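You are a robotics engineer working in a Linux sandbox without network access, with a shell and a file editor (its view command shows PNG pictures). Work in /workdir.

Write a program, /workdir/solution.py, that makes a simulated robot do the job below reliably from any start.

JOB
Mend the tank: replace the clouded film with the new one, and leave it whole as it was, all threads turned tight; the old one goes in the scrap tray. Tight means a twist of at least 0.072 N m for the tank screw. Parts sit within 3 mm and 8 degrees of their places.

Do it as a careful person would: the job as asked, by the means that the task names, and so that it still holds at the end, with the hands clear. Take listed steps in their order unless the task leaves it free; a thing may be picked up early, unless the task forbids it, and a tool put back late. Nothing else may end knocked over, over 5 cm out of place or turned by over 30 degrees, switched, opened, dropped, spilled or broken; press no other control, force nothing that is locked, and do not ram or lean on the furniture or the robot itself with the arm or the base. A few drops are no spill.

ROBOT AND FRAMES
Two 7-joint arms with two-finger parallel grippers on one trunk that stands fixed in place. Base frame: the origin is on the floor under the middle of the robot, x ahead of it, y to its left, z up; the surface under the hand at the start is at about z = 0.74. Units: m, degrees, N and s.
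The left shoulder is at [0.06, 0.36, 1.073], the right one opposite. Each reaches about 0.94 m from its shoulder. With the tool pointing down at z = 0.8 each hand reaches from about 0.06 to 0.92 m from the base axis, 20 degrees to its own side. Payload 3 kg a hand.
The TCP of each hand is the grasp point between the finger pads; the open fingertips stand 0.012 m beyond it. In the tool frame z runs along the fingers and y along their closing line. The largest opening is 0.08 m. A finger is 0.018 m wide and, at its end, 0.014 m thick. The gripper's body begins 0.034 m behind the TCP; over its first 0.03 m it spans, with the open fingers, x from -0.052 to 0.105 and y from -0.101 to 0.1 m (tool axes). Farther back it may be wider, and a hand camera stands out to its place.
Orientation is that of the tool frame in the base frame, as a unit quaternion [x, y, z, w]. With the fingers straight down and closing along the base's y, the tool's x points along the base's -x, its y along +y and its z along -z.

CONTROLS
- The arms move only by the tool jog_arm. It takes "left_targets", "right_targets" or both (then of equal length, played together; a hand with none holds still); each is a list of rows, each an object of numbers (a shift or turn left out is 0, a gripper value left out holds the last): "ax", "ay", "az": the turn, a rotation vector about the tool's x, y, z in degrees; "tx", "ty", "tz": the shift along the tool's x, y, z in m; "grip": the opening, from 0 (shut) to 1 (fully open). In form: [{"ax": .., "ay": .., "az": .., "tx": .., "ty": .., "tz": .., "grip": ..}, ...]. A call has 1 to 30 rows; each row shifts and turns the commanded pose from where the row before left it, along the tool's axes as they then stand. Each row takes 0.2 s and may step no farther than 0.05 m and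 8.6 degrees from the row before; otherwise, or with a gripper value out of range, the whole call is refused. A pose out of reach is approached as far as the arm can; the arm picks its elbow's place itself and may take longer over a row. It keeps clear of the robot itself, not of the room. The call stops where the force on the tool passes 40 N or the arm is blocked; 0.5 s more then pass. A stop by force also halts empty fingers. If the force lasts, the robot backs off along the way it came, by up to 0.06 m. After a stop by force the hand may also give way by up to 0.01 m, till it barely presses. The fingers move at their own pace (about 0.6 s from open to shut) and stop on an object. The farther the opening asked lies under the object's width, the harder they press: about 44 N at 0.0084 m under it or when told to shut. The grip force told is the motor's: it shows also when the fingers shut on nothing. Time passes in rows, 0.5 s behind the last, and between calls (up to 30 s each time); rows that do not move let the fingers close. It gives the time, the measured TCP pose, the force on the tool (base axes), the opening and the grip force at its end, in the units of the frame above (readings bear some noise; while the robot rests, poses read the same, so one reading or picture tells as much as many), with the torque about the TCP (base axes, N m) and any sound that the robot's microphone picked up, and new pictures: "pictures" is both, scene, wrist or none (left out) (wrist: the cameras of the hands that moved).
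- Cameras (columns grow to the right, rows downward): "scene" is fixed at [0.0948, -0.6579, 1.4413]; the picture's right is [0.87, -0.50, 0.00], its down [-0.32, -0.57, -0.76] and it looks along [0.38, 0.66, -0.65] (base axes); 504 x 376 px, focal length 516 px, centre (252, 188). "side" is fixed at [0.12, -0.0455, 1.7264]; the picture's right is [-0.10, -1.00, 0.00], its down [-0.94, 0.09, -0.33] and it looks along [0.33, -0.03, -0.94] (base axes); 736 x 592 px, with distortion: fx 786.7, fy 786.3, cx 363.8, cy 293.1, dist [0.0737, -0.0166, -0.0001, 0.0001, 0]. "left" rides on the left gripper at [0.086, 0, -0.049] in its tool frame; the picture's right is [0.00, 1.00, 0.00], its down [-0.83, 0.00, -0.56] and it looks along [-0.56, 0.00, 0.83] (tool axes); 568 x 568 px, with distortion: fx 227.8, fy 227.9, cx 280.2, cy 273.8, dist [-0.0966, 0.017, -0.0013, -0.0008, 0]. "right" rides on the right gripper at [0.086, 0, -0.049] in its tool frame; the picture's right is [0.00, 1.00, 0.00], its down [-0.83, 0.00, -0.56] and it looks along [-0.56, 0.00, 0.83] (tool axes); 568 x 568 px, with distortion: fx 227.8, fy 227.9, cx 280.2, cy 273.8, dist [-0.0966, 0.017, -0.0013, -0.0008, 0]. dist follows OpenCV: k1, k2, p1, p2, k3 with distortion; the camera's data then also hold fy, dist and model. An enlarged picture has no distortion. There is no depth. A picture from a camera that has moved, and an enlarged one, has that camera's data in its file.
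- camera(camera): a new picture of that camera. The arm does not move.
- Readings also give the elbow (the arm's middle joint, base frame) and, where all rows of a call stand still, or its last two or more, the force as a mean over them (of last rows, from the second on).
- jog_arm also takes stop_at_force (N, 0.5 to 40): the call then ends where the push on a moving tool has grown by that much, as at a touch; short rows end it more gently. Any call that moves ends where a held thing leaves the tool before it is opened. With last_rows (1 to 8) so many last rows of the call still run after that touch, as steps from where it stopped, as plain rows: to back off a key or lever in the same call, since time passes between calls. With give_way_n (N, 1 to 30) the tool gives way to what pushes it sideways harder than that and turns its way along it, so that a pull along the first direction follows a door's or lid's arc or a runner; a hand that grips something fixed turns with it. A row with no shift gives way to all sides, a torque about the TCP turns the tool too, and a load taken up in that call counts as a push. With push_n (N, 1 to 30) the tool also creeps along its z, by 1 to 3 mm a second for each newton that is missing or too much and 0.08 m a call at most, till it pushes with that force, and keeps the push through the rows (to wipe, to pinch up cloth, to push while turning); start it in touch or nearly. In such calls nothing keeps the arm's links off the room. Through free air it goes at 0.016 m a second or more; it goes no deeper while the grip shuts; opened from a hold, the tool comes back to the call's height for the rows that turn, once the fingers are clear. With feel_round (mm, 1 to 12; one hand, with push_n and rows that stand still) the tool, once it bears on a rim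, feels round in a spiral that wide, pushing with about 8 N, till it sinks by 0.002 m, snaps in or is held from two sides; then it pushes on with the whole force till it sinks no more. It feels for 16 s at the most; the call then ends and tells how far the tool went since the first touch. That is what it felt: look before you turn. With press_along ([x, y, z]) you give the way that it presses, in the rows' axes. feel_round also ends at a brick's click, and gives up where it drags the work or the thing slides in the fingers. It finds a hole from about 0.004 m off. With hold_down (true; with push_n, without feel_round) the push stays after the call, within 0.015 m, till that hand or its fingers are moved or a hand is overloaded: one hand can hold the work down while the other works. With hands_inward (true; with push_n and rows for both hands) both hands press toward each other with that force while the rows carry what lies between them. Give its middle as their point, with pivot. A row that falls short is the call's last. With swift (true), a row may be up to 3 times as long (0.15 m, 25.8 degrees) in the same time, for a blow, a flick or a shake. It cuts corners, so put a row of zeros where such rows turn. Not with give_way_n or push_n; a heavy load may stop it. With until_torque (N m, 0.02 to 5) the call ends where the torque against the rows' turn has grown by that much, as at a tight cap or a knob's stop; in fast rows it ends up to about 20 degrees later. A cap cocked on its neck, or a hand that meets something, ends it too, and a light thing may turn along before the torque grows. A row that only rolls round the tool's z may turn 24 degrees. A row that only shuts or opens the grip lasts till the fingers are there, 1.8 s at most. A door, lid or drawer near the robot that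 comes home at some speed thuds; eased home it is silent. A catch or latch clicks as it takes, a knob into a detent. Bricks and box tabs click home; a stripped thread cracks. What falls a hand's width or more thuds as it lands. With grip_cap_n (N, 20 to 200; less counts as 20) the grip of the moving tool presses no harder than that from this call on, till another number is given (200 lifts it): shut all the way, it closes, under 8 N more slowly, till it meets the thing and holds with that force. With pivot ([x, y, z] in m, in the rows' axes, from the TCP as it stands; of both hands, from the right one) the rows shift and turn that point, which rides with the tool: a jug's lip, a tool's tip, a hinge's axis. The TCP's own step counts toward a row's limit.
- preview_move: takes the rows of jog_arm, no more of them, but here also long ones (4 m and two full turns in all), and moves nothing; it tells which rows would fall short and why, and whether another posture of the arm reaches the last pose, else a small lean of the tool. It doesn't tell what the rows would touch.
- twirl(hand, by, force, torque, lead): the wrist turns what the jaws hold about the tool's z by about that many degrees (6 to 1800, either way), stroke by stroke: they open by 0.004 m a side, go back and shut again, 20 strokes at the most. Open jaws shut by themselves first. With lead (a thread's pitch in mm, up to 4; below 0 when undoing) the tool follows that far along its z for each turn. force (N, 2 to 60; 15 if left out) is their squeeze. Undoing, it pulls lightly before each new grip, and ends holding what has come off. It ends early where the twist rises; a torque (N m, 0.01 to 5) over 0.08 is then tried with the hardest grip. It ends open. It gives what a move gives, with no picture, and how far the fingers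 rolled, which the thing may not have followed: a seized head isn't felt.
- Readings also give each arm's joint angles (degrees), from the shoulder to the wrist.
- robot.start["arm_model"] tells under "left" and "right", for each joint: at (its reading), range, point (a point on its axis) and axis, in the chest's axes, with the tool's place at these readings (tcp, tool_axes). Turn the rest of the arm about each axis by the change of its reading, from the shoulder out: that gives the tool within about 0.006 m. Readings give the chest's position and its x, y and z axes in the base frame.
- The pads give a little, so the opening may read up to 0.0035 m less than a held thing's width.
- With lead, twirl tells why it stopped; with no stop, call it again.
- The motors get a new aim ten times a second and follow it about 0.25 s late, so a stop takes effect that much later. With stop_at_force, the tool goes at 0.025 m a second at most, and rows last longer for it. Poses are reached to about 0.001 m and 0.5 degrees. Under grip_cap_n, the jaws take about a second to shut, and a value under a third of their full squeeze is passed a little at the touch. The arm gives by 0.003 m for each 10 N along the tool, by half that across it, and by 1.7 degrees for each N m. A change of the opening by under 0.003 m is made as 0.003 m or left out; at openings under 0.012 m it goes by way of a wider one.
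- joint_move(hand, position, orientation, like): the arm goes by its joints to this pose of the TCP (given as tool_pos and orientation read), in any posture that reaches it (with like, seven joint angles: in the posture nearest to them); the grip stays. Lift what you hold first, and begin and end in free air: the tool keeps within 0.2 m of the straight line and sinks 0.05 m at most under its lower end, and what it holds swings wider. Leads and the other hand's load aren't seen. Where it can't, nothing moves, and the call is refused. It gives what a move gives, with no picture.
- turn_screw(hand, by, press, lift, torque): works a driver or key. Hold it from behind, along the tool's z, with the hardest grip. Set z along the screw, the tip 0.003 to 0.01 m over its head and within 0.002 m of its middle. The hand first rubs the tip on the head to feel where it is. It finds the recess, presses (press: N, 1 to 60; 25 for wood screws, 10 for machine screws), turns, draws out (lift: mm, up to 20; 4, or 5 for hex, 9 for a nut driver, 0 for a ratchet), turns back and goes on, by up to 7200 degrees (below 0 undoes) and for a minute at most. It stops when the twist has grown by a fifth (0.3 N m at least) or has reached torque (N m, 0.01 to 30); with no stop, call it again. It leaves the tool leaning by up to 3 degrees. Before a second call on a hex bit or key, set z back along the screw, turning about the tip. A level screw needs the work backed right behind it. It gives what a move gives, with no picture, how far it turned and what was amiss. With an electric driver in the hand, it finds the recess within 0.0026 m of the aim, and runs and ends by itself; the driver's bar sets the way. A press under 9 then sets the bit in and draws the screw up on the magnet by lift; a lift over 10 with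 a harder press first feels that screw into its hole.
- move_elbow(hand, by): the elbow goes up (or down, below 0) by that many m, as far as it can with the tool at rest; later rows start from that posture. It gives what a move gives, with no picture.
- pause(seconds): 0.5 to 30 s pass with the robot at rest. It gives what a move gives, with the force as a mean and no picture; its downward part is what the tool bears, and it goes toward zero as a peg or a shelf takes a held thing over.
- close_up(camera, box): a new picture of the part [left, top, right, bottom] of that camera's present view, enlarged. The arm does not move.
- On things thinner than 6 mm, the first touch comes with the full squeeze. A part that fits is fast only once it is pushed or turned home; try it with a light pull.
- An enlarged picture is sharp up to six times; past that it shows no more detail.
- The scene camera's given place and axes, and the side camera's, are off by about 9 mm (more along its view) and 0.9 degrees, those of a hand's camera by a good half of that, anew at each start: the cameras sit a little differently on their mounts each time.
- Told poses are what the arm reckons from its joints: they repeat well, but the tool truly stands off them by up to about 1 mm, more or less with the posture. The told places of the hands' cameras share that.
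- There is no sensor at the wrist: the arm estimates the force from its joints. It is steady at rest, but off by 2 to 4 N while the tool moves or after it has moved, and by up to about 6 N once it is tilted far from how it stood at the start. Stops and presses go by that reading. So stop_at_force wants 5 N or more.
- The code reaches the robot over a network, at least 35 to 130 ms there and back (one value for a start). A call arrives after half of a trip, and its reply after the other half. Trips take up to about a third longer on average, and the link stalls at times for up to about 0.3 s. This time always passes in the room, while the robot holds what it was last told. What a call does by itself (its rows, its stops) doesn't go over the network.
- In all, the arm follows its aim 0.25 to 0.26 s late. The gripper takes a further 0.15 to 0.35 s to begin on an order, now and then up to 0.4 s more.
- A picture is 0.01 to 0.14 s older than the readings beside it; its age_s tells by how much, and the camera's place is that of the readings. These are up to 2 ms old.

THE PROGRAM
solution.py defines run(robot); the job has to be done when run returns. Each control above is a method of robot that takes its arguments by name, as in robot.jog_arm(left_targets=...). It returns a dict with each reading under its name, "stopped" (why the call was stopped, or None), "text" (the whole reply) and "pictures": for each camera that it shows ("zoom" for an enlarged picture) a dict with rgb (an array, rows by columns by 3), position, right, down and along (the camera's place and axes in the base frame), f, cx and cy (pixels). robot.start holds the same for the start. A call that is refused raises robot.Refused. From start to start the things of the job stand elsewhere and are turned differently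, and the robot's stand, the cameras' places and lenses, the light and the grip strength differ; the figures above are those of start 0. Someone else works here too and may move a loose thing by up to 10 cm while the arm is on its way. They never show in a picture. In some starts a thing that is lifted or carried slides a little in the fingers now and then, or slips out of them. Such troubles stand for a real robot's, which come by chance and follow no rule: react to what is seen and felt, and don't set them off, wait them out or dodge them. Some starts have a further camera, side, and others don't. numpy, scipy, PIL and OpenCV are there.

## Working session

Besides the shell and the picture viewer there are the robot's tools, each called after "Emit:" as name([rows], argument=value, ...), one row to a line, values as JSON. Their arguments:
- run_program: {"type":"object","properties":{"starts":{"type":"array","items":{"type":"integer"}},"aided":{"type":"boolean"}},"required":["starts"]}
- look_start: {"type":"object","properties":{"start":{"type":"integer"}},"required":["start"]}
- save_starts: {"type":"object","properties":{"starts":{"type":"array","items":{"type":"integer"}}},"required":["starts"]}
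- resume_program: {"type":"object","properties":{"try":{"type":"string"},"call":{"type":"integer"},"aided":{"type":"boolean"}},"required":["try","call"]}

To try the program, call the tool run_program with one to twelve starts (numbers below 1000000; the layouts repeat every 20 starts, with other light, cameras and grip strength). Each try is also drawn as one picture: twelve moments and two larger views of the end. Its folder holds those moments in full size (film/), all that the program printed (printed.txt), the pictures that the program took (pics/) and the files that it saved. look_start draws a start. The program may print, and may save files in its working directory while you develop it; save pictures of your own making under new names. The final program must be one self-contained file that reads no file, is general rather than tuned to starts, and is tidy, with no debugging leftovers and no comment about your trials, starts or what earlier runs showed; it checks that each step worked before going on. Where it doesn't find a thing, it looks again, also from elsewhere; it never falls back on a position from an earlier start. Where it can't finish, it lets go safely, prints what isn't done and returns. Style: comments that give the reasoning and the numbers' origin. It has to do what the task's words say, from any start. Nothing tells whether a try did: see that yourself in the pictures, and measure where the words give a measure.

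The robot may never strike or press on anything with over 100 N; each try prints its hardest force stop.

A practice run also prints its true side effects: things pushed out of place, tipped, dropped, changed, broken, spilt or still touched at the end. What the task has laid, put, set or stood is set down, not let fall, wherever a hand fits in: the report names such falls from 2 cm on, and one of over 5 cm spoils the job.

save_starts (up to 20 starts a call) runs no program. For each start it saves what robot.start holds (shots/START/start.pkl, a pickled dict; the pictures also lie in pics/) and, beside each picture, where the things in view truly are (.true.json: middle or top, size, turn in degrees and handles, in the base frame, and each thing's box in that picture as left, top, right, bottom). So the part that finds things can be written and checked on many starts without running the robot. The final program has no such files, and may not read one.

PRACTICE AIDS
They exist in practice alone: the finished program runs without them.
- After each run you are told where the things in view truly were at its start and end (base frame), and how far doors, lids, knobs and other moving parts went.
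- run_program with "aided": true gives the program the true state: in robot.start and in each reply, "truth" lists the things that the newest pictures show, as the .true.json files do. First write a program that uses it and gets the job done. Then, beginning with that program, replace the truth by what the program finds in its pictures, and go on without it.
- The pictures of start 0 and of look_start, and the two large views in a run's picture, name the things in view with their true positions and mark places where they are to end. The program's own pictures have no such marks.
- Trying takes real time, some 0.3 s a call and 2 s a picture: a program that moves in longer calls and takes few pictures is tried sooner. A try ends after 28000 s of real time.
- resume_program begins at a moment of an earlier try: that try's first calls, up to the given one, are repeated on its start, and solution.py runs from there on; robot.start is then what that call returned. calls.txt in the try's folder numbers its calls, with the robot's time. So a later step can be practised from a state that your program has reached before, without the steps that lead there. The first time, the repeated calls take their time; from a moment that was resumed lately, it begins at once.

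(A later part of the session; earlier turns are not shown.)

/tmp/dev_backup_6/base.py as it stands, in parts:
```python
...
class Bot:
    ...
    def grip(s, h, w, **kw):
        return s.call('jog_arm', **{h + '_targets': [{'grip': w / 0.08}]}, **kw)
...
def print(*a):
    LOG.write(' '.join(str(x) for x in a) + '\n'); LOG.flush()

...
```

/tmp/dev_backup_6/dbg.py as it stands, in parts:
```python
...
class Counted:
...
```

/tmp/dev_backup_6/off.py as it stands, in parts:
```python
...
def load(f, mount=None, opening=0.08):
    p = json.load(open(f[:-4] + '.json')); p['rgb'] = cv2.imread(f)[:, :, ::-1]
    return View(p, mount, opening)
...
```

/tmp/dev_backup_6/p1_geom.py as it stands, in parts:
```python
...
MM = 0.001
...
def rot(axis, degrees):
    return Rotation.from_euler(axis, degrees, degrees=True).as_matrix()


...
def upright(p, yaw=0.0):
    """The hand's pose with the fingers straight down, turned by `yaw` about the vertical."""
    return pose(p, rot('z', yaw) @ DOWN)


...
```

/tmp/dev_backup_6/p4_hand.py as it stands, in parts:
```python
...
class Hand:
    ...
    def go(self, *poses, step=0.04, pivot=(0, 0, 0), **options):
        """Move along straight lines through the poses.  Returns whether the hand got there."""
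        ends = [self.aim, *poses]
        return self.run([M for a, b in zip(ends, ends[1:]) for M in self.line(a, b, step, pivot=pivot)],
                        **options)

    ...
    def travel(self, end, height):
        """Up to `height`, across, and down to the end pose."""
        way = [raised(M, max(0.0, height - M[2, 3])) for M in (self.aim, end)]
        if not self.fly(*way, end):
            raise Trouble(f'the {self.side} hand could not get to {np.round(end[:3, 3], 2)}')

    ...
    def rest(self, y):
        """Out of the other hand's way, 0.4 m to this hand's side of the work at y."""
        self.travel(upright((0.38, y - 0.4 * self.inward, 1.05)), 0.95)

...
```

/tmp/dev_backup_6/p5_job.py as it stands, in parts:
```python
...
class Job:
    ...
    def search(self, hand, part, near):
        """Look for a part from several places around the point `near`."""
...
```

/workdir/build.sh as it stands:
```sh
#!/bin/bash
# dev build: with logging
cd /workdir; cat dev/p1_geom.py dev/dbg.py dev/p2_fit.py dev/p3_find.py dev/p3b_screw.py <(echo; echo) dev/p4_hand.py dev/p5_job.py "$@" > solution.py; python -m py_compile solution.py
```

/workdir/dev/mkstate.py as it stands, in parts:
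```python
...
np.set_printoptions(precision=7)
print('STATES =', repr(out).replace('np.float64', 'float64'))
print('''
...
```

```bash
cd /workdir && grep -E "CAL" runs/037_start*/log.txt | sed -E 's/ +/ /g; s/runs.037_start//; s/.log.txt//; s/ring \[.*\]//' | cut -c1-110 | grep left; ./L 037_start35 78 130 200 | sed -E 's/ +/ /g' | grep -E "fit|truth|RISE|HEAD" | sed -E 's/paint.*//' | cut -c1-220
```

```text
20:[42 65] CAL left 6 mount [ 2.91 5.03 15.68 -0.65 -0.1 0.06]  spread 0.27
21:[44 69] CAL left 6 mount [-1.45 -2.21 0.49 -0.18 0.04 -0.06]  spread 0.21
22:[44 71] CAL left 6 mount [3.14 4.48 0.02 0.18 0.05 0.1 ]  spread 0.25
23:[43 68] CAL left 6 mount [-3.84 5.07 9.16 -0.18 0.26 0.45]  spread 0.20
26:[42 68] CAL left 6 mount [-1.8 2.96 -5.94 0.03 0.59 -0. ]  spread 0.22
30:[42 70] CAL left 6 mount [1.43 2.15 9.85 0.02 0.07 0.11]  spread 0.18
33:[43 70] CAL left 6 mount [ 1.03 -0.02 5.58 -0.56 -0.04 0.26]  spread 0.21
34:[42 67] CAL left 6 mount [-1.01 -1.39 -2.68 -0.39 -0.07 -0.06]  spread 0.22
35:[42 67] CAL left 5 mount [-0.86 -1.25 3.01 -0.34 0.44 0.03]  spread 0.18
36:[42 67] CAL left 6 mount [-6.12 -0.34 3.99 -0.18 0.4 -0.31]  spread 0.22
37:[42 64] CAL left 6 mount [ 0.84 -7.6 -6.54 -0.31 -0.05 0.57]  spread 0.22
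38:[42 69] CAL left 6 mount [-0.13 -1.47 5.18 -0.23 0.26 0.53]  spread 0.18
[83 225] truth [(bluecl,[0.53,-0.024,0.782],-90.0,0),(tanksc,[0.483,0.026,0.784],-59.0,0),(tanksc,[0.577,0.026,0.78],-90.0,0),(tanksc,[0.577,-0.074,0.784],-156.0,0),(clouded,[0.53,-0.024,0.783],-90.0,
[83 225] fit clamp_ring share 0.98 pose [530.09 -23.5 785.17] head 90.32 tilt 0.10 moved [0.41 -0.39 0.17 0.21 0.06 0.34] 
[85 229] HEAD 2 z 0.8021 vs vision 1.00
[96 280] RISE 2 0.50 (expected 3.10)
[101 284] truth [(film,[0.52,0.171,0.761],-92.0,5),(tanksc,[0.484,-0.074,0.78],-89.0,0),(tanksc,[0.577,0.026,0.781],-176.0,0),(tanksc,[0.577,-0.073,0.784],-156.0,0)]
[101 284] fit clamp_ring share 0.98 pose [530.68 -23.47 784.92] head 90.48 tilt 0.11 moved [0.03 -0.59 -0.25 -0.05 -0.02 0.16] 
[103 288] RISE 2 0.70 (expected 1.70)
[112 329] RISE 2 3.10 (expected 3.10)
[118 346] truth [(bluecl,[0.531,-0.024,0.782],-90.0,0),(tanksc,[0.483,0.026,0.784],-58.0,0),(tanksc,[0.484,-0.074,0.78],-90.0,0),(tanksc,[0.577,0.026,0.784],-158.0,0),(tanksc,[0.578,-0.074,0.784],-161
[118 346] fit clamp_ring share 0.94 pose [530.68 -23.31 784.82] head 90.25 tilt 0.25 moved [0.16 -0. -0.1 -0.09 -0.28 -0.23] 
[120 350] HEAD 3 z 0.8024 vs vision 1.88
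[130 400] RISE 3 2.30 (expected 3.10)
```

```bash
cd /workdir && ./L 037_start35 84 97 200 | sed -E 's/ +/ /g' | cut -c1-150; grep -l "twist\|twirl" dev/x*.py dev/e*.py
```

```text
[84 227] l 7 at [576.4 26.8 802.1] yaw -79 err [-0.4 0.04 3.5 -0.06 -0.25 0.55] F [-4.2 3.6 9.] M [-0.15 -0.22 -0.06] open 0.0/18 J7 -35.9 
[85 229] l 2 at [576.6 26.8 807.2] yaw -79 err [-0.2 0.04 0.1 -0.06 -0.25 0.55] F [-0.6 0.4 -1.1] M [-0.19 -0.06 0.05] open 15.0/0 J7 -36.0 
[85 229] HEAD 2 z 0.8021 vs vision 1.00
[86 234] l 20 at [576.6 26. 799.3] yaw 20 err [-0.2 -0.76 0. 0.09 0.13 0.64] F [1.3 -2.1 -0.5] M [-0.21 -0.1 0.11] open 7.6/23 J7 49.8 
[87 241] l 24 at [576.7 26.3 799.3] yaw 20 err [-0.1 -0.46 0. -0.25 0.07 0.75] F [-1.5 -2.3 -1.4] M [-0.01 -0.15 0.11] open 7.6/23 J7 49.2 
[88 247] l 24 at [576.6 26.3 799.3] yaw 20 err [-0.2 -0.46 0. -0.21 -0.15 0.41] F [0.3 1.3 -1.1] M [-0.41 -0.1 0.12] open 7.6/23 J7 48.6 
[89 254] l 24 at [576.5 26.3 799.3] yaw 20 err [-0.3 -0.46 0. -0.23 -0.04 0.52] F [0.1 0.9 0.9] M [-0.28 -0.01 0.13] open 7.6/23 J7 48.2 
[90 260] l 24 at [576.5 26.4 799.3] yaw 20 err [-0.3 -0.36 0. -0.25 0.07 0.64] F [1.3 -1.6 0.6] M [0.02 0.19 0.05] open 7.6/23 J7 48.0 
[91 267] l 24 at [576.7 26.4 799.3] yaw 20 err [-0.1 -0.36 0. -0.28 0.3 0.41] F [1.4 0.5 -0.8] M [-0.12 0.07 0.07] open 7.6/23 J7 47.7 
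[92 273] l 24 at [576.9 26.5 799.7] yaw 20 err [0.1 -0.26 0.4 -0.26 0.19 0.86] F [-0.5 0.3 0.3] M [-0.11 -0.16 -0.15] open 7.6/23 J7 47.0 
[93 276] l 7 at [576.8 27.6 812.7] yaw -80 err [-0. 0.84 -0.6 -0.03 0.32 0.39] F [0.1 1.6 -0.2] M [-0.2 -0.05 0.11] open 14.5/0 J7 -39.7 
[94 278] l 7 at [576.7 26.9 802.6] yaw -79 err [-0.1 0.14 0.9 -0.09 0.07 0.55] F [0.8 0.5 4.4] M [-0.04 -0.06 0.17] open 0.0/18 J7 -39.0 
[95 279] l 1 at [576.7 26.8 802.6] yaw -79 err [-0.1 0.04 2.9 -0.07 -0.09 0.55] F [-1.1 2.1 8.9] M [-0.04 -0.04 0.18] open 0.0/18 J7 -39.0 
[96 280] l 2 at [576.6 26.8 809.8] yaw -79 err [-0.2 0.04 -0.4 -0.07 -0.09 0.55] F [0.5 -1.3 -0.3] M [-0.06 0.02 -0.14] open 15.0/0 J7 -39.1 
[96 280] RISE 2 0.50 (expected 3.10)
[96 280] PRINT a screw does not come loose; trying again
[97 281] l 1 at [576.7 26.7 809.9] yaw -79 err [-0.1 -0.06 -0.3 -0.07 -0.09 0.55] F [0.5 -1.3 -0.5] M [-0.05 0.02 -0.14] open 15.0/0 J7 -39.1 
dev/x6.py
dev/e2.py
dev/e5.py
```

```bash
cd /workdir && cat dev/x6.py | cut -c1-220; for r in runs/01[789]* runs/02[0-4]*; do echo $r $(wc -l < $r/calls.txt) $(grep -c twirl $r/calls.txt); done | awk '$3>0' | head -30
```

```text
def things(reply):
    tr = reply['truth']; return tr['things'] if isinstance(tr, dict) else tr
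def run(robot):
    robot = Counted(robot); job = Job(robot); L, R = job.left, job.right
    P = builtins.print
    c = np.array([t for t in things(robot.start) if t['name'] in ('resin tank body', 'blue clamp ring')][0]['centre']); c[2] = BODY_TOP
    job.tank = pose(c, rot('z', 90)); R.rest(c[1])
    spots = [carry(raised(job.tank, RING_UP), (*xy, 0)) for xy in SCREW_XY]
    for i in range(4): job.head_z[i] = 0.802
    def yaw_of(i):
        r = robot.camera(camera='left')
        S = [t for t in things(r) if t['name'] == 'tank screw' and np.linalg.norm(np.array(t['centre'])[:2] - spots[i][:2]) < 0.02]
        if S: spots[i][:2] = S[0]['centre'][:2]
        return S[0]['yaw'] if S else None
    def over(i):
        L.travel(upright(spots[i] + (0, 0, TIP + 25 * MM), MID_STROKE), 0.85); L.grip(SCREW_GAPE)
    def stroke(i, deg, turn=20, **o):
        a, b = job.at_head(i, spots[i], -30), job.at_head(i, spots[i], -30 - deg)
        L.run(job.regrip(a)); f = L.reading('grasp_force'); done = L.run(L.line(a, b, turn=turn), **o); y = L.yaw(L.pose); job.leave_screw(); L.go(raised(L.aim, 0.01)); return f, done, round(-30 - y, 1)
    def press(i, n, gape, deg=60):
        top = upright((*spots[i][:2], 0.802), -50)
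        L.grip(gape); L.fly(raised(top, 0.004)); L.go(raised(top, -0.001), step=0.002)
        L.reply = robot.jog_arm(left_targets=[{}] * 8 + [{'az': 6}] * int(deg / 6), push_n=n); L.aim = L.pose
        out = (L.reply['stopped'], L.reading('wrist_force'), L.pose[:3, 3] * 1000, round(L.yaw(L.pose)))
        L.fly(upright((*spots[i][:2], 0.825), L.yaw(L.pose))); L.fly(upright((*spots[i][:2], 0.825), MID_STROKE)); L.grip(SCREW_GAPE)
        return out
    over(0); P('delivered', yaw_of(0))
    P('back', stroke(0, -50), yaw_of(0))
    for n in (8, 15, 22, 30):
        P('press shut', n, press(0, n, 0), yaw_of(0))
    over(3); yaw_of(3); P('back', stroke(3, -50), yaw_of(3))
    for n in (8, 15, 22, 30):
        P('press 4mm', n, press(3, n, 0.004), yaw_of(3))
    over(1); yaw_of(1); P('back', stroke(1, -50), yaw_of(1))
    for t in (0.03, 0.05, 0.072, 0.09, 0.11, 0.13, 0.15, 0.18):
        P('until', t, stroke(1, 58, 2, until_torque=t), yaw_of(1))
    over(2); yaw_of(2); P('back', stroke(2, -50), yaw_of(2))
    for k in range(2): P('full', stroke(2, 100), yaw_of(2))
    L.view(carry(pose(spots[2]), corners(0.005, 0.005, 0.004)))
    P('back', stroke(2, -50), yaw_of(2))
    for t in (0.072, 0.1, 0.15):
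        L.run(job.regrip(job.at_head(2, spots[2], -60))[:-1])
        r = L.reply = robot.twirl(hand='left', by=120, force=60, torque=t, lead=0.8); L.aim = L.pose
        job.leave_screw(); L.go(raised(L.aim, 0.01))
        P('twirl', t, {k: v for k, v in r.items() if k not in ('truth', 'text', 'pictures') and not k.startswith(('left_', 'right_', 'chest'))}, yaw_of(2))
runs/018_start20 175 3
runs/018_start30 177 3
```

```bash
cd /workdir && for s in 20 30; do echo == $s; sed -E 's/array//g; s/np.float64//g; s/ +/ /g' runs/018_start$s/printed.txt | cut -c1-170; done
```

```text
== 20
delivered -90.0
back ((44.7), True, (-50.1)) -40.0
press shut 8 (None, ([-4.8, 0.5, 7.8]), ([482.8, -25.7, 802. ]), -110) -78.0
press shut 15 (None, ([-5.6, 1.5, 15.7]), ([482.5, -27.5, 802.1]), -110) -85.0
press shut 22 (None, ([-7.1, 1.6, 23.3]), ([482.3, -27.9, 802.1]), -110) -90.0
press shut 30 (None, ([-6.4, 1. , 27.2]), ([483. , -28.1, 801.9]), -110) -95.0
back ((44.8), True, (-50.0)) -41.0
press 4mm 8 (None, ([0.4, 0.7, 6.6]), ([ 483. , -125.5, 802. ]), -110) -78.0
press 4mm 15 (None, ([-3.6, -0.1, 16.4]), ([ 482.3, -127. , 801.9]), -110) -82.0
press 4mm 22 (None, ([-3.6, 1. , 19.9]), ([ 483.6, -127.7, 802.1]), -110) -84.0
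press 4mm 30 (None, ([-8.2, 3.3, 30.1]), ([ 483.4, -128.7, 801.9]), -110) -86.0
back ((44.9), True, (-50.3)) -43.0
until 0.03 ((45.1), False, (22.7)) -66.0
until 0.05 ((44.5), False, (2.5)) -69.0
until 0.072 ((44.7), False, (3.0)) -71.0
until 0.09 ((45.3), False, (2.4)) -73.0
until 0.11 ((45.3), False, (4.6)) -78.0
until 0.13 ((45.2), False, (7.3)) -85.0
until 0.15 ((45.4), False, (6.8)) -93.0
until 0.18 ((45.), False, (4.6)) -98.0
back ((44.9), True, (-49.9)) -40.0
full ((45.1), True, (99.9)) -102.0
full ((44.8), True, (100.2)) -107.0
back ((45.1), True, (-50.0)) -97.0
twirl 0.072 {'stopped': 'the twist at the wrist rose to the torque asked for', 'time_s': 230.2, 'fingers rolled': 2.0, 'strokes': 2} -93.0
twirl 0.1 {'stopped': 'the twist at the wrist rose to the torque asked for', 'time_s': 246.4, 'fingers rolled': 2.0, 'strokes': 2} -96.0
twirl 0.15 {'stopped': 'the twist at the wrist rose to the torque asked for', 'time_s': 262.9, 'fingers rolled': 11.0, 'strokes': 2} -104.0
== 30
delivered -90.0
back ((19.9), True, (-50.0)) -47.0
press shut 8 (None, ([-0.7, -1.7, 8.1]), ([482.8, 175.7, 802.1]), -110) -77.0
press shut 15 (None, ([-0.2, -3.6, 12.6]), ([484. , 174. , 802.2]), -110) -87.0
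press shut 22 (None, ([-1. , -3.5, 20.2]), ([485.2, 173.3, 802.1]), -110) -91.0
press shut 30 (None, ([-6.6, -3.1, 31.8]), ([484.4, 172.8, 801.9]), -110) -94.0
back ((20.2), True, (-50.1)) -47.0
press 4mm 8 (None, ([-1.1, -0.4, 7.2]), ([483.5, 75. , 802.2]), -110) -77.0
press 4mm 15 (None, ([-1.1, -2.4, 14.4]), ([484.1, 74.3, 801.9]), -110) -82.0
press 4mm 22 (None, ([-1. , -1.6, 23.1]), ([483.9, 73.6, 802.1]), -110) -83.0
press 4mm 30 (None, ([-2.9, -0.2, 31.4]), ([484.6, 73.4, 801.8]), -110) -90.0
back ((19.6), True, (-50.3)) -47.0
until 0.03 ((20.2), False, (5.3)) -53.0
until 0.05 ((19.7), False, (23.2)) -76.0
until 0.072 ((19.8), False, (12.6)) -81.0
until 0.09 ((20.1), True, (58.1)) -87.0
until 0.11 ((20.), False, (13.4)) -89.0
until 0.13 ((20.4), False, (1.6)) -89.0
until 0.15 ((20.3), True, (57.6)) -90.0
until 0.18 ((20.1), True, (57.9)) -90.0
back ((20.3), True, (-50.3)) -46.0
full ((19.6), True, (99.9)) -92.0
full ((19.9), True, (99.9)) -93.0
back ((19.8), True, (-50.4)) -48.0
twirl 0.072 {'stopped': 'the twist at the wrist rose to the torque asked for', 'time_s': 261.3, 'fingers rolled': 42.0, 'strokes': 2} -89.0
twirl 0.1 {'stopped': None, 'time_s': 285.0, 'fingers rolled': 120.0, 'strokes': 4} -92.0
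twirl 0.15 {'stopped': None, 'time_s': 298.5, 'fingers rolled': 120.0, 'strokes': 2} -92.0
```

```bash
cd /workdir && cat > dev/shift.py <<'EOF'
import re, sys
for run in sys.argv[1:]:
    out = []; last = None; step = ''
    for l in open(f'runs/{run}/log.txt'):
        n = l.split()[0][1:]
        if 'STEP' in l: step = l.split('STEP')[1].strip().replace('the ', '')[:14]
        if 'DRIVER' in l:
            m = re.search(r'\], ([-\d.]+)', l); out.append(f'{n}:drv {m.group(1)}({step})')
        m = re.search(r'resint,\[([-\d.]+),([-\d.]+)', l)
        if m:
            p = [float(x) * 1000 for x in m.groups()]
            if last and max(abs(p[0] - last[0]), abs(p[1] - last[1])) >= 2: out.append(f'{n}:body {p[0]-last[0]:+.0f},{p[1]-last[1]:+.0f}({step})')
            if not last or max(abs(p[0] - last[0]), abs(p[1] - last[1])) >= 2: last = p
        if 'stopped' in l and ('40' in l.split('stopped', 1)[1][:150]) and 'as much as' not in l: out.append(f'{n}:STOP40({step})')
    print(run, ' '.join(out))
EOF
python dev/shift.py $(cd runs; ls -d 037*)
```

```text
037_start20 4:drv 95.0(find tank)
037_start21 4:drv 95.0(find tank) 84:body +0,+2(undo screws) 505:body -2,+1(drive screws i) 538:body +0,+2(drive screws i) 596:body +0,+2(tighten screws) 617:drv 89.0(tighten screws)
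037_start22 4:drv 95.0(find tank) 523:body -1,-2(drive screws i)
037_start23 4:drv 95.0(find tank) 420:drv 105.0(put screws bac) 420:body -3,-1(put screws bac) 446:drv 85.0(put screws bac) 524:drv 86.0(drive screws i) 540:drv 83.0(tighten screws) 540:body -2,+1(tighten screws) 602:drv 81.0(tighten screws)
037_start26 4:drv 95.0(find tank) 249:STOP40(take screws ou) 427:STOP40(put screws bac)
037_start30 4:drv 95.0(find tank)
037_start33 4:drv 95.0(find tank) 253:body +2,+1(fit new film) 496:body +2,-1(put screws bac)
037_start34 4:drv 95.0(find tank) 101:body +1,+2(undo screws) 335:STOP40(take screws ou) 576:body +1,+2(tighten screws)
037_start35 4:drv 95.0(find tank)
037_start36 4:drv 95.0(find tank) 82:body -1,+2(undo screws) 482:drv 90.0(drive screws i) 482:body -1,+2(drive screws i) 499:drv 91.0(drive screws i) 499:body -1,+2(drive screws i) 516:drv 89.0(drive screws i) 532:drv 91.0(tighten screws) 548:body -1,+3(tighten screws) 570:drv 95.0(tighten screws) 587:drv 94.0(tighten screws)
037_start37 4:drv 95.0(find tank) 540:body -1,-2(drive screws i) 658:body -2,-1(tighten screws)
037_start38 4:drv 95.0(find tank) 84:body +0,+2(undo screws) 535:body +0,+2(tighten screws)
```

```bash
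cd /workdir && ./L 037_start23 404 446 260 | sed -E 's/ +/ /g; s/M \[[^]]*\] //; s/paint.*//; s/J7.*//; s/\[ /[/g' | grep -v "truth\|fit\|HOLE" | sed -E 's/head \[[^]]*\] axis \[[^]]*\] //' | cut -c1-150
```

```text
[404 724] l 1 at [342.8 157. 774.1] yaw -80 err [0.28 -0.26 -0.51 -0.24 -0.1 -0.18] F [1.8 -1.6 -0.2] open 7.8/27 
[405 726] l 4 at [342.8 156.8 789.3] yaw -80 err [0.28 -0.46 -0.31 -0.24 -0.1 -0.18] F [-0.4 0. 0.9] open 7.8/27 
[406 730] l 18 at [574.1 -125.7 817.5] yaw -80 err [-0.5 -1.16 0.73 -0.31 -0.19 -0.18] F [2. -0.5 1.3] open 7.8/27 
[408 731] SCREW score 0.62 held [0.08 0.03 8.28 -3.27 0.1 0.]
[409 733] l 4 at [575.1 -125.8 809.9] yaw -80 err [0.05 -1.27 0.87 -0.27 -0.04 -0.18] F [0.9 -0.9 0.8] open 7.8/27 
[409 733] TAP (0, 0, 0) aim 3.0 got 2.13
[411 734] SCREW score 0.61 held [-0.3 0.09 8.5 -3. -0.2 -0.01]
[412 736] l 6 at [575.5 -125.9 802.9] yaw -80 err [0.45 -1.37 4.27 -0.51 -0.14 -0.24] F [-0.4 0.6 5.4] open 7.8/27 
[412 736] TAP (0, 0, 0) aim 13.4 got 9.13
[413 739] l 8 at [575.1 -126.5 803.1] yaw -80 err [-0.07 -1.28 4.47 -0.34 -0.12 -0.18] F [-2.1 1.5 9.8] open 7.8/26 
[413 739] TAP (-1, 0, 0) aim 13.4 got 8.93
[414 741] l 8 at [574.9 -125.7 803.2] yaw -80 err [-0.03 -1.86 4.57 -0.34 -0.12 -0.18] F [-0.5 -0.2 6.5] open 7.8/26 
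[414 741] TAP (1, 0, 0) aim 13.4 got 8.83
[415 743] l 8 at [574.4 -125.7 799.8] yaw -80 err [0.04 -1.05 1.17 -0.27 -0.04 -0.18] F [2.5 -0.6 2.4] open 7.8/27 
[415 743] TAP (0, -1, 0) aim 13.4 got 12.23
[416 744] l 1 at [574.1 -125.9 799.8] yaw -80 err [-0.26 -1.25 1.17 -0.27 -0.04 -0.18] F [0.6 -1.4 1.6] open 14.8/0 
[417 746] l 1 at [574.5 -126. 829.4] yaw -80 err [-0.1 -1.46 0.93 -0.16 -0.01 -0.34] F [2.5 -0.1 0.] open 14.8/0 
[418 746] l 1 at [574.3 -124.6 828.1] yaw -80 err [-0.3 -0.06 -0.37 -0.09 0.07 0.3] F [1.2 -0.2 0.2] open 14.8/0 
[420 748] DRIVER ([0.333, -0.241, 0.797], 105.0, 83)
[421 750] l 5 at [574.6 -24.5 828.8] yaw -80 err [-0.4 -0.04 0.52 0.25 -0.06 0.23] F [1.6 0.1 0.9] open 14.8/0 
[426 755] l 9 at [343.4 123. 801.7] yaw -80 err [0.33 -0.17 0.36 0.18 -0.15 0.23] F [1.3 -0.4 0.3] open 14.8/0 
[431 759] l 1 at [343.4 123.1 801.7] yaw -80 err [0.23 -0.02 0.25 0.2 -0.02 0.16] F [1.6 0.8 -0.2] open 14.8/0 
[432 760] l 1 at [342.6 122.4 786.3] yaw -80 err [-0.12 -1.09 -0.32 0.25 -0.06 0.23] F [2. 0.3 -0.5] open 14.8/0 
[433 761] l 6 {stop_at_force: 8} at [342.7 123.9 774.1] yaw -80 err [-0.02 0.41 -0.52 0.25 -0.06 0.23] F [1.4 -1.5 0.2] open 14.8/0 
[434 763] l 1 at [342.8 123.9 774.5] yaw -80 err [0.08 0.41 -0.12 0.25 -0.06 -0.34] F [1.4 -1. 0.8] open 7.8/27 
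[435 764] l 4 at [342.5 124. 789.1] yaw -80 err [-0.22 0.51 -0.52 0.25 -0.06 -0.18] F [-0.2 0.3 0.5] open 7.8/27 
[436 767] l 14 at [573. -26.5 816.8] yaw -80 err [-0.05 -0.05 0.22 -0.16 -0.01 -0.18] F [1.6 0.3 -0.2] open 7.8/27 
[438 768] SCREW score 0.61 held [-0.07 0.06 8.33 -1.97 -0.21 -0.]
[439 770] l 4 at [573.4 -26.6 808.9] yaw -80 err [0.14 -0.23 -0.01 -0.21 0.11 -0.18] F [1. 0.2 0.6] open 7.8/27 
[439 770] TAP (0, 0, 0) aim 3.0 got 3.01
[441 772] SCREW score 0.60 held [0.01 0.06 8.25 -1.96 -0.54 -0.01]
[442 774] l 6 at [574.1 -25.9 799.4] yaw -80 err [0.84 0.47 0.89 -0.19 -0.05 -0.18] F [3.9 1.4 -0.7] open 8.1/26 
[442 774] TAP (0, 0, 0) aim 13.4 got 12.51
[443 776] l 1 at [573.5 -26.8 798.7] yaw -80 err [0.24 -0.43 0.19 -0.19 -0.05 -0.18] F [0.4 -2. 0.] open 15.1/0 
[444 776] l 1 at [573. -26.7 828.2] yaw -80 err [-0.05 -0.25 -0.08 -0.06 -0.25 -0.02] F [1.5 0.2 -0.9] open 15.1/0 
[446 778] DRIVER ([0.33, -0.243, 0.797], 85.0, 82)
```

```bash
cd /workdir && grep -h DRIVER runs/037_start2[13]/log.txt runs/037_start36/log.txt | cut -c1-70 | tr '\n' ' '; echo; python - <<'EOF'
import json,glob
for f in glob.glob('/workdir/shots/0/pics/*scene.true.json'):
    for t in json.load(open(f))['things']:
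        if 'screwdriver' in t['name']: print(t)
EOF
grep -E "stopped" runs/037_start26/log.txt runs/037_start34/log.txt | grep -v "as much as" | sed -E 's/ +/ /g' | cut -c1-330
```

```text
[4 5] DRIVER ([0.435, -0.142, 0.797], 95.0, 83) [617 1204] DRIVER ([0.433, -0.134, 0.797], 89.0, 86) [4 5] DRIVER ([0.335, -0.242, 0.797], 95.0, 83) [420 748] DRIVER ([0.333, -0.241, 0.797], 105.0, 83) [446 778] DRIVER ([0.33, -0.243, 0.797], 85.0, 82) [524 976] DRIVER ([0.33, -0.243, 0.797], 86.0, 83) [540 1029] DRIVER ([0.329, -0.24, 0.797], 83.0, 85) [602 1250] DRIVER ([0.329, -0.239, 0.797], 81.0, 85) [4 5] DRIVER ([0.385, -0.242, 0.797], 95.0, 83) [482 834] DRIVER ([0.383, -0.237, 0.797], 90.0, 85) [499 888] DRIVER ([0.383, -0.236, 0.797], 91.0, 86) [516 942] DRIVER ([0.383, -0.235, 0.797], 89.0, 86) [532 992] DRIVER ([0.382, -0.234, 0.797], 91.0, 86) [570 1111] DRIVER ([0.381, -0.232, 0.797], 95.0, 86) [587 1170] DRIVER ([0.381, -0.232, 0.797], 94.0, 86) 
{'name': 'stubby screwdriver', 'centre': [0.335, -0.242, 0.797], 'size': [0.095, 0.036, 0.033], 'yaw': 95.0, 'tilt': 83, 'foot_top_z': [0.748, 0.846], 'handles': [[0.335, -0.245, 0.823]], 'box': [243, 275, 268, 311]}
runs/037_start26/log.txt:[249 533] l 5 at [346.1 188.9 774.2] yaw -80 err [ 0.93 -0.13 1.24 0.08 -0.16 -0.02] F [-0.2 0. -0.5] M [ 0.1 0.07 -0.08] open 7.8/36 J7 -41.5 {'stopped': 'stopped in row 5 (left hand): the force on the tool passed its limit at 40 N (the readings are from after the stop); the commanded pose is now the me
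runs/037_start26/log.txt:[427 737] l 6 at [ 577.5 -126.7 799.3] yaw -80 err [ 0.76 0.81 1.08 0.27 0.37 -0.1 ] F [-0.4 -0.6 -1.6] M [ 0.06 -0.03 0.01] open 7.8/36 J7 -25.7 {'stopped': 'stopped in row 6 (left hand): the force on the tool passed its limit at 40 N (the readings are from after the stop); the commanded pose is now the
runs/037_start34/log.txt:[335 633] l 1 at [439.1 -45. 774.7] yaw -80 err [ 0.22 0.13 -0.13 -0. 0. 0.14] F [-0.3 -0.2 1. ] M [ 0.2 -0.14 -0.1 ] open 7.8/42 J7 -16.0 {'stopped': 'stopped in row 1 (left hand): the force on the tool passed its limit at 40 N (the readings are from after the stop); the commanded pose is now the measur
```

```bash
cd /workdir && cat > dev/x17.py <<'EOF'

def run(robot):
    robot = Counted(robot); job = Job(robot); R = job.right
    tr = robot.start['truth']; tr = tr['things'] if isinstance(tr, dict) else tr
    d = np.array([t for t in tr if 'screwdriver' in t['name']][0]['handles'][0])
    R.grip(0)
    for k in (0.030, 0.026, 0.022, 0.019, 0.016):
        a = upright((d[0] - 0.045, d[1], 0.845), 0)
        R.travel(a, 0.9)
        R.go(upright((d[0] - k, d[1], 0.845), 0), step=2 * MM, stop_at_force=5)
        R.go(a, step=4 * MM)
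        r = robot.camera(camera='scene'); tr = r['truth']; tr = tr['things'] if isinstance(tr, dict) else tr
        t = [t for t in tr if 'screwdriver' in t['name']]
        if t:
            print(k, t[0]['centre'], t[0]['yaw'], t[0]['tilt'])
            if abs(t[0]['yaw'] - 95) > 45: break
    R.rest(0.0)
EOF
./build.sh dev/x17.py
```

```text
(no output)
```

Emit:
run_program(starts=[0], aided=true)

```text
start 0: the program crashed; ended at 6 s after 2 calls; force stops 0; side effects: none; picture: runs/038_start0/film.png
truly, at the start (base frame, m): film middle [0.438, 0.14, 0.765], turned 82.0 degrees; blue clamp ring middle [0.53, -0.075, 0.782], turned -90.0 degrees; tank screw middle [0.483, -0.025, 0.78], turned -90.0 degrees; tank screw middle [0.483, -0.125, 0.78], turned -90.0 degrees; tank screw middle [0.577, -0.025, 0.78], turned -90.0 degrees; tank screw middle [0.577, -0.125, 0.78], turned -90.0 degrees; clouded film middle [0.53, -0.075, 0.783], turned -90.0 degrees; scrap tray top [0.5, -0.305, 0.753], turned 90.0 degrees; scrap tray middle [0.5, -0.305, 0.76], turned -90.0 degrees; stubby screwdriver middle [0.335, -0.242, 0.797], turned 95.0 degrees; teal work t-shirt middle [0.799, 0.315, 0.781], its own corners (two of the hem, then the upper outer ends) [[0.843, 0.451, 0.742], [0.817, 0.315, 0.741], [0.722, 0.401, 0.743], [0.878, 0.385, 0.741]], the middle of its top edge [0.79, 0.176, 0.749], 13% lying open; resin tank body middle [0.53, -0.075, 0.769], turned -90.0 degrees; resin tank leaflet middle [0.747, -0.097, 0.873], turned -92.0 degrees; resin tank parts board middle [0.46, -0.075, 0.759], turned -90.0 degrees; folded teal t-shirt middle [0.477, 0.441, 0.769], turned -89.0 degrees; folded teal t-shirt middle [0.494, 0.446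, 0.749], turned -91.0 degrees
truly, at the end (base frame, m): film middle [0.438, 0.14, 0.765], turned 82.0 degrees; blue clamp ring middle [0.53, -0.075, 0.782], turned -90.0 degrees; tank screw middle [0.483, -0.025, 0.78], turned -90.0 degrees; tank screw middle [0.483, -0.125, 0.78], turned -90.0 degrees; tank screw middle [0.577, -0.025, 0.78], turned -90.0 degrees; tank screw middle [0.577, -0.125, 0.78], turned -90.0 degrees; clouded film middle [0.53, -0.075, 0.783], turned -90.0 degrees; scrap tray top [0.5, -0.305, 0.753], turned 90.0 degrees; stubby screwdriver middle [0.335, -0.242, 0.797], turned 95.0 degrees; scrap tray middle [0.5, -0.305, 0.76], turned -90.0 degrees; resin tank parts board middle [0.46, -0.075, 0.759], turned -90.0 degrees; resin tank body middle [0.53, -0.075, 0.769], turned -90.0 degrees; teal work t-shirt middle [0.799, 0.315, 0.781], its own corners (two of the hem, then the upper outer ends) [[0.843, 0.451, 0.742], [0.817, 0.315, 0.741], [0.722, 0.401, 0.743], [0.878, 0.385, 0.741]], the middle of its top edge [0.79, 0.176, 0.749], 13% lying open; resin tank leaflet middle [0.747, -0.097, 0.873], turned -92.0 degrees; folded teal t-shirt middle [0.477, 0.441, 0.769], turned -89.0 degrees; folded teal t-shirt middle [0.494, 0.446, 0.749], turned -91.0 degrees
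Traceback (most recent call last):
  File "solution.py", line 1697, in run
    R.travel(a, 0.9)
    ~~~~~~~~^^^^^^^^
  File "solution.py", line 903, in travel
    raise Trouble(f'the {self.side} hand could not get to {np.round(end[:3, 3], 2)}')
<run_path>.Trouble: the right hand could not get to [ 0.29 -0.24  0.84]
```

```bash
cd /workdir && tail -2 runs/038_start0/log.txt | cut -c1-420; sed -i 's/d\[0\] - 0.045, d\[1\], 0.845), 0)/d[0] + 0.05, d[1], 0.845), 90)/; s/d\[0\] - k, d\[1\], 0.845), 0)/d[0] + k, d[1], 0.845), 90)/; s/(0.030, 0.026, 0.022, 0.019, 0.016)/(0.032, 0.028, 0.024, 0.021, 0.018)/' dev/x17.py; ./build.sh dev/x17.py
```

```text
[1 2]    r 1  at [ 534.8 -320.1 1005.8] yaw 0 err [0.1 0.1 0.  0.  0.  0. ] F [0.  0.  0.1] M [ 0.    0.01 -0.03] open 0.0/34 J7 4.4 
[2 6]    r 10  at [ 291.5 -245.2  872.9] yaw 0 err [ 1.5  -0.2  27.9   0.    0.11  0.  ] F [ 3.1  0.4 -1.9] M [-0.14  0.24  0.23] open 0.0/35 J7 -23.6 
```

Emit:
run_program(starts=[1], aided=true)

```text
start 1: the program ran to its end; ended at 42 s after 24 calls; force stops 0; side effects: none; picture: runs/039_start1/film.png
truly, at the start (base frame, m): film middle [0.547, 0.228, 0.765], turned -109.0 degrees; blue clamp ring middle [0.63, 0.025, 0.782], turned -90.0 degrees; tank screw middle [0.583, 0.075, 0.78], turned -90.0 degrees; tank screw middle [0.583, -0.025, 0.78], turned -90.0 degrees; tank screw middle [0.677, 0.075, 0.78], turned -90.0 degrees; tank screw middle [0.677, -0.025, 0.78], turned -90.0 degrees; clouded film middle [0.63, 0.025, 0.783], turned -90.0 degrees; scrap tray top [0.6, -0.205, 0.753], turned 90.0 degrees; stubby screwdriver middle [0.435, -0.142, 0.797], turned 95.0 degrees; scrap tray middle [0.6, -0.205, 0.76], turned -90.0 degrees; folded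 teal t-shirt middle [0.577, 0.541, 0.769], turned -89.0 degrees; resin tank parts board middle [0.56, 0.025, 0.759], turned -90.0 degrees; resin tank body middle [0.63, 0.025, 0.769], turned -90.0 degrees; folded teal t-shirt middle [0.594, 0.546, 0.749], turned -91.0 degrees; teal work t-shirt middle [0.899, 0.415, 0.781], its own corners (two of the hem, then the upper outer ends) [[0.943, 0.551, 0.742], [0.917, 0.415, 0.741], [0.822, 0.501, 0.743], [0.978, 0.485, 0.741]], the middle of its top edge [0.89, 0.276, 0.749], 13% lying open
truly, at the end (base frame, m): film middle [0.547, 0.228, 0.765], turned -109.0 degrees; blue clamp ring middle [0.63, 0.025, 0.782], turned -90.0 degrees; tank screw middle [0.583, 0.075, 0.78], turned -90.0 degrees; tank screw middle [0.583, -0.025, 0.78], turned -90.0 degrees; tank screw middle [0.677, 0.075, 0.78], turned -90.0 degrees; tank screw middle [0.677, -0.025, 0.78], turned -90.0 degrees; clouded film middle [0.63, 0.025, 0.783], turned -90.0 degrees; scrap tray top [0.6, -0.205, 0.753], turned 90.0 degrees; stubby screwdriver middle [0.433, -0.141, 0.797], turned 69.0 degrees; folded teal t-shirt middle [0.577, 0.541, 0.769], turned -89.0 degrees; folded teal t-shirt middle [0.594, 0.546, 0.749], turned -91.0 degrees; scrap tray middle [0.6, -0.205, 0.76], turned -90.0 degrees; teal work t-shirt middle [0.899, 0.415, 0.781], its own corners (two of the hem, then the upper outer ends) [[0.943, 0.551, 0.742], [0.917, 0.415, 0.741], [0.822, 0.501, 0.743], [0.978, 0.485, 0.741]], the middle of its top edge [0.89, 0.276, 0.749], 13% lying open
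0.032 [0.435, -0.142, 0.797] 95.0 83
0.028 [0.434, -0.142, 0.797] 85.0 83
0.024 [0.433, -0.142, 0.797] 71.0 83
0.021 [0.433, -0.141, 0.797] 70.0 84
0.018 [0.433, -0.141, 0.797] 69.0 84
```

```bash
cd /workdir && cat > dev/x17.py <<'EOF'

def run(robot):
    robot = Counted(robot); job = Job(robot); R = job.right
    def driver(r):
        tr = r['truth']; tr = tr['things'] if isinstance(tr, dict) else tr
        return [t for t in tr if 'screwdriver' in t['name']]
    d = np.array(driver(robot.start)[0]['centre'])
    R.grip(0)
    for deg in (0, -30, -50, -70, -90):
        u = rot('z', deg)[:, 0]; yaw = 90 + deg
        a = upright((*(d + 0.05 * u)[:2], 0.845), yaw)
        R.travel(a, 0.9)
        R.go(upright((*(d + 0.019 * u)[:2], 0.845), yaw), step=2 * MM, stop_at_force=5)
        R.go(a, step=4 * MM)
        t = driver(robot.camera(camera='scene'))
        if t:
            print(deg, t[0]['centre'], t[0]['yaw'], t[0]['tilt'])
            if abs(t[0]['yaw'] - 95) > 45: break
    R.rest(0.0)
EOF
./build.sh dev/x17.py
```

```text
(no output)
```

Emit:
run_program(starts=[1], aided=true)

```text
start 1: the program ran to its end; ended at 42 s after 22 calls; force stops 0; side effects: none; picture: runs/040_start1/film.png
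truly, at the start (base frame, m): film middle [0.547, 0.228, 0.765], turned -109.0 degrees; blue clamp ring middle [0.63, 0.025, 0.782], turned -90.0 degrees; tank screw middle [0.583, 0.075, 0.78], turned -90.0 degrees; tank screw middle [0.583, -0.025, 0.78], turned -90.0 degrees; tank screw middle [0.677, 0.075, 0.78], turned -90.0 degrees; tank screw middle [0.677, -0.025, 0.78], turned -90.0 degrees; clouded film middle [0.63, 0.025, 0.783], turned -90.0 degrees; scrap tray top [0.6, -0.205, 0.753], turned 90.0 degrees; stubby screwdriver middle [0.435, -0.142, 0.797], turned 95.0 degrees; scrap tray middle [0.6, -0.205, 0.76], turned -90.0 degrees; folded teal t-shirt middle [0.577, 0.541, 0.769], turned -89.0 degrees; resin tank parts board middle [0.56, 0.025, 0.759], turned -90.0 degrees; resin tank body middle [0.63, 0.025, 0.769], turned -90.0 degrees; folded teal t-shirt middle [0.594, 0.546, 0.749], turned -91.0 degrees; teal work t-shirt middle [0.899, 0.415, 0.781], its own corners (two of the hem, then the upper outer ends) [[0.943, 0.551, 0.742], [0.917, 0.415, 0.741], [0.822, 0.501, 0.743], [0.978, 0.485, 0.741]], the middle of its top edge [0.89, 0.276, 0.749], 13% lying open
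truly, at the end (base frame, m): film middle [0.547, 0.228, 0.765], turned -109.0 degrees; blue clamp ring middle [0.63, 0.025, 0.782], turned -90.0 degrees; tank screw middle [0.583, 0.075, 0.78], turned -90.0 degrees; tank screw middle [0.583, -0.025, 0.78], turned -90.0 degrees; tank screw middle [0.677, 0.075, 0.78], turned -90.0 degrees; tank screw middle [0.677, -0.025, 0.78], turned -90.0 degrees; clouded film middle [0.63, 0.025, 0.783], turned -90.0 degrees; scrap tray top [0.6, -0.205, 0.753], turned 90.0 degrees; stubby screwdriver middle [0.433, -0.14, 0.797], turned 56.0 degrees; folded teal t-shirt middle [0.577, 0.541, 0.769], turned -89.0 degrees; folded teal t-shirt middle [0.594, 0.546, 0.749], turned -91.0 degrees; scrap tray middle [0.6, -0.205, 0.76], turned -90.0 degrees; teal work t-shirt middle [0.899, 0.415, 0.781], its own corners (two of the hem, then the upper outer ends) [[0.943, 0.551, 0.742], [0.917, 0.415, 0.741], [0.822, 0.501, 0.743], [0.978, 0.485, 0.741]], the middle of its top edge [0.89, 0.276, 0.749], 13% lying open
0 [0.433, -0.142, 0.797] 71.0 83
-30 [0.433, -0.141, 0.797] 69.0 84
-50 [0.433, -0.14, 0.797] 55.0 86
-70 [0.433, -0.14, 0.797] 55.0 86
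-90 [0.433, -0.14, 0.797] 56.0 86
```

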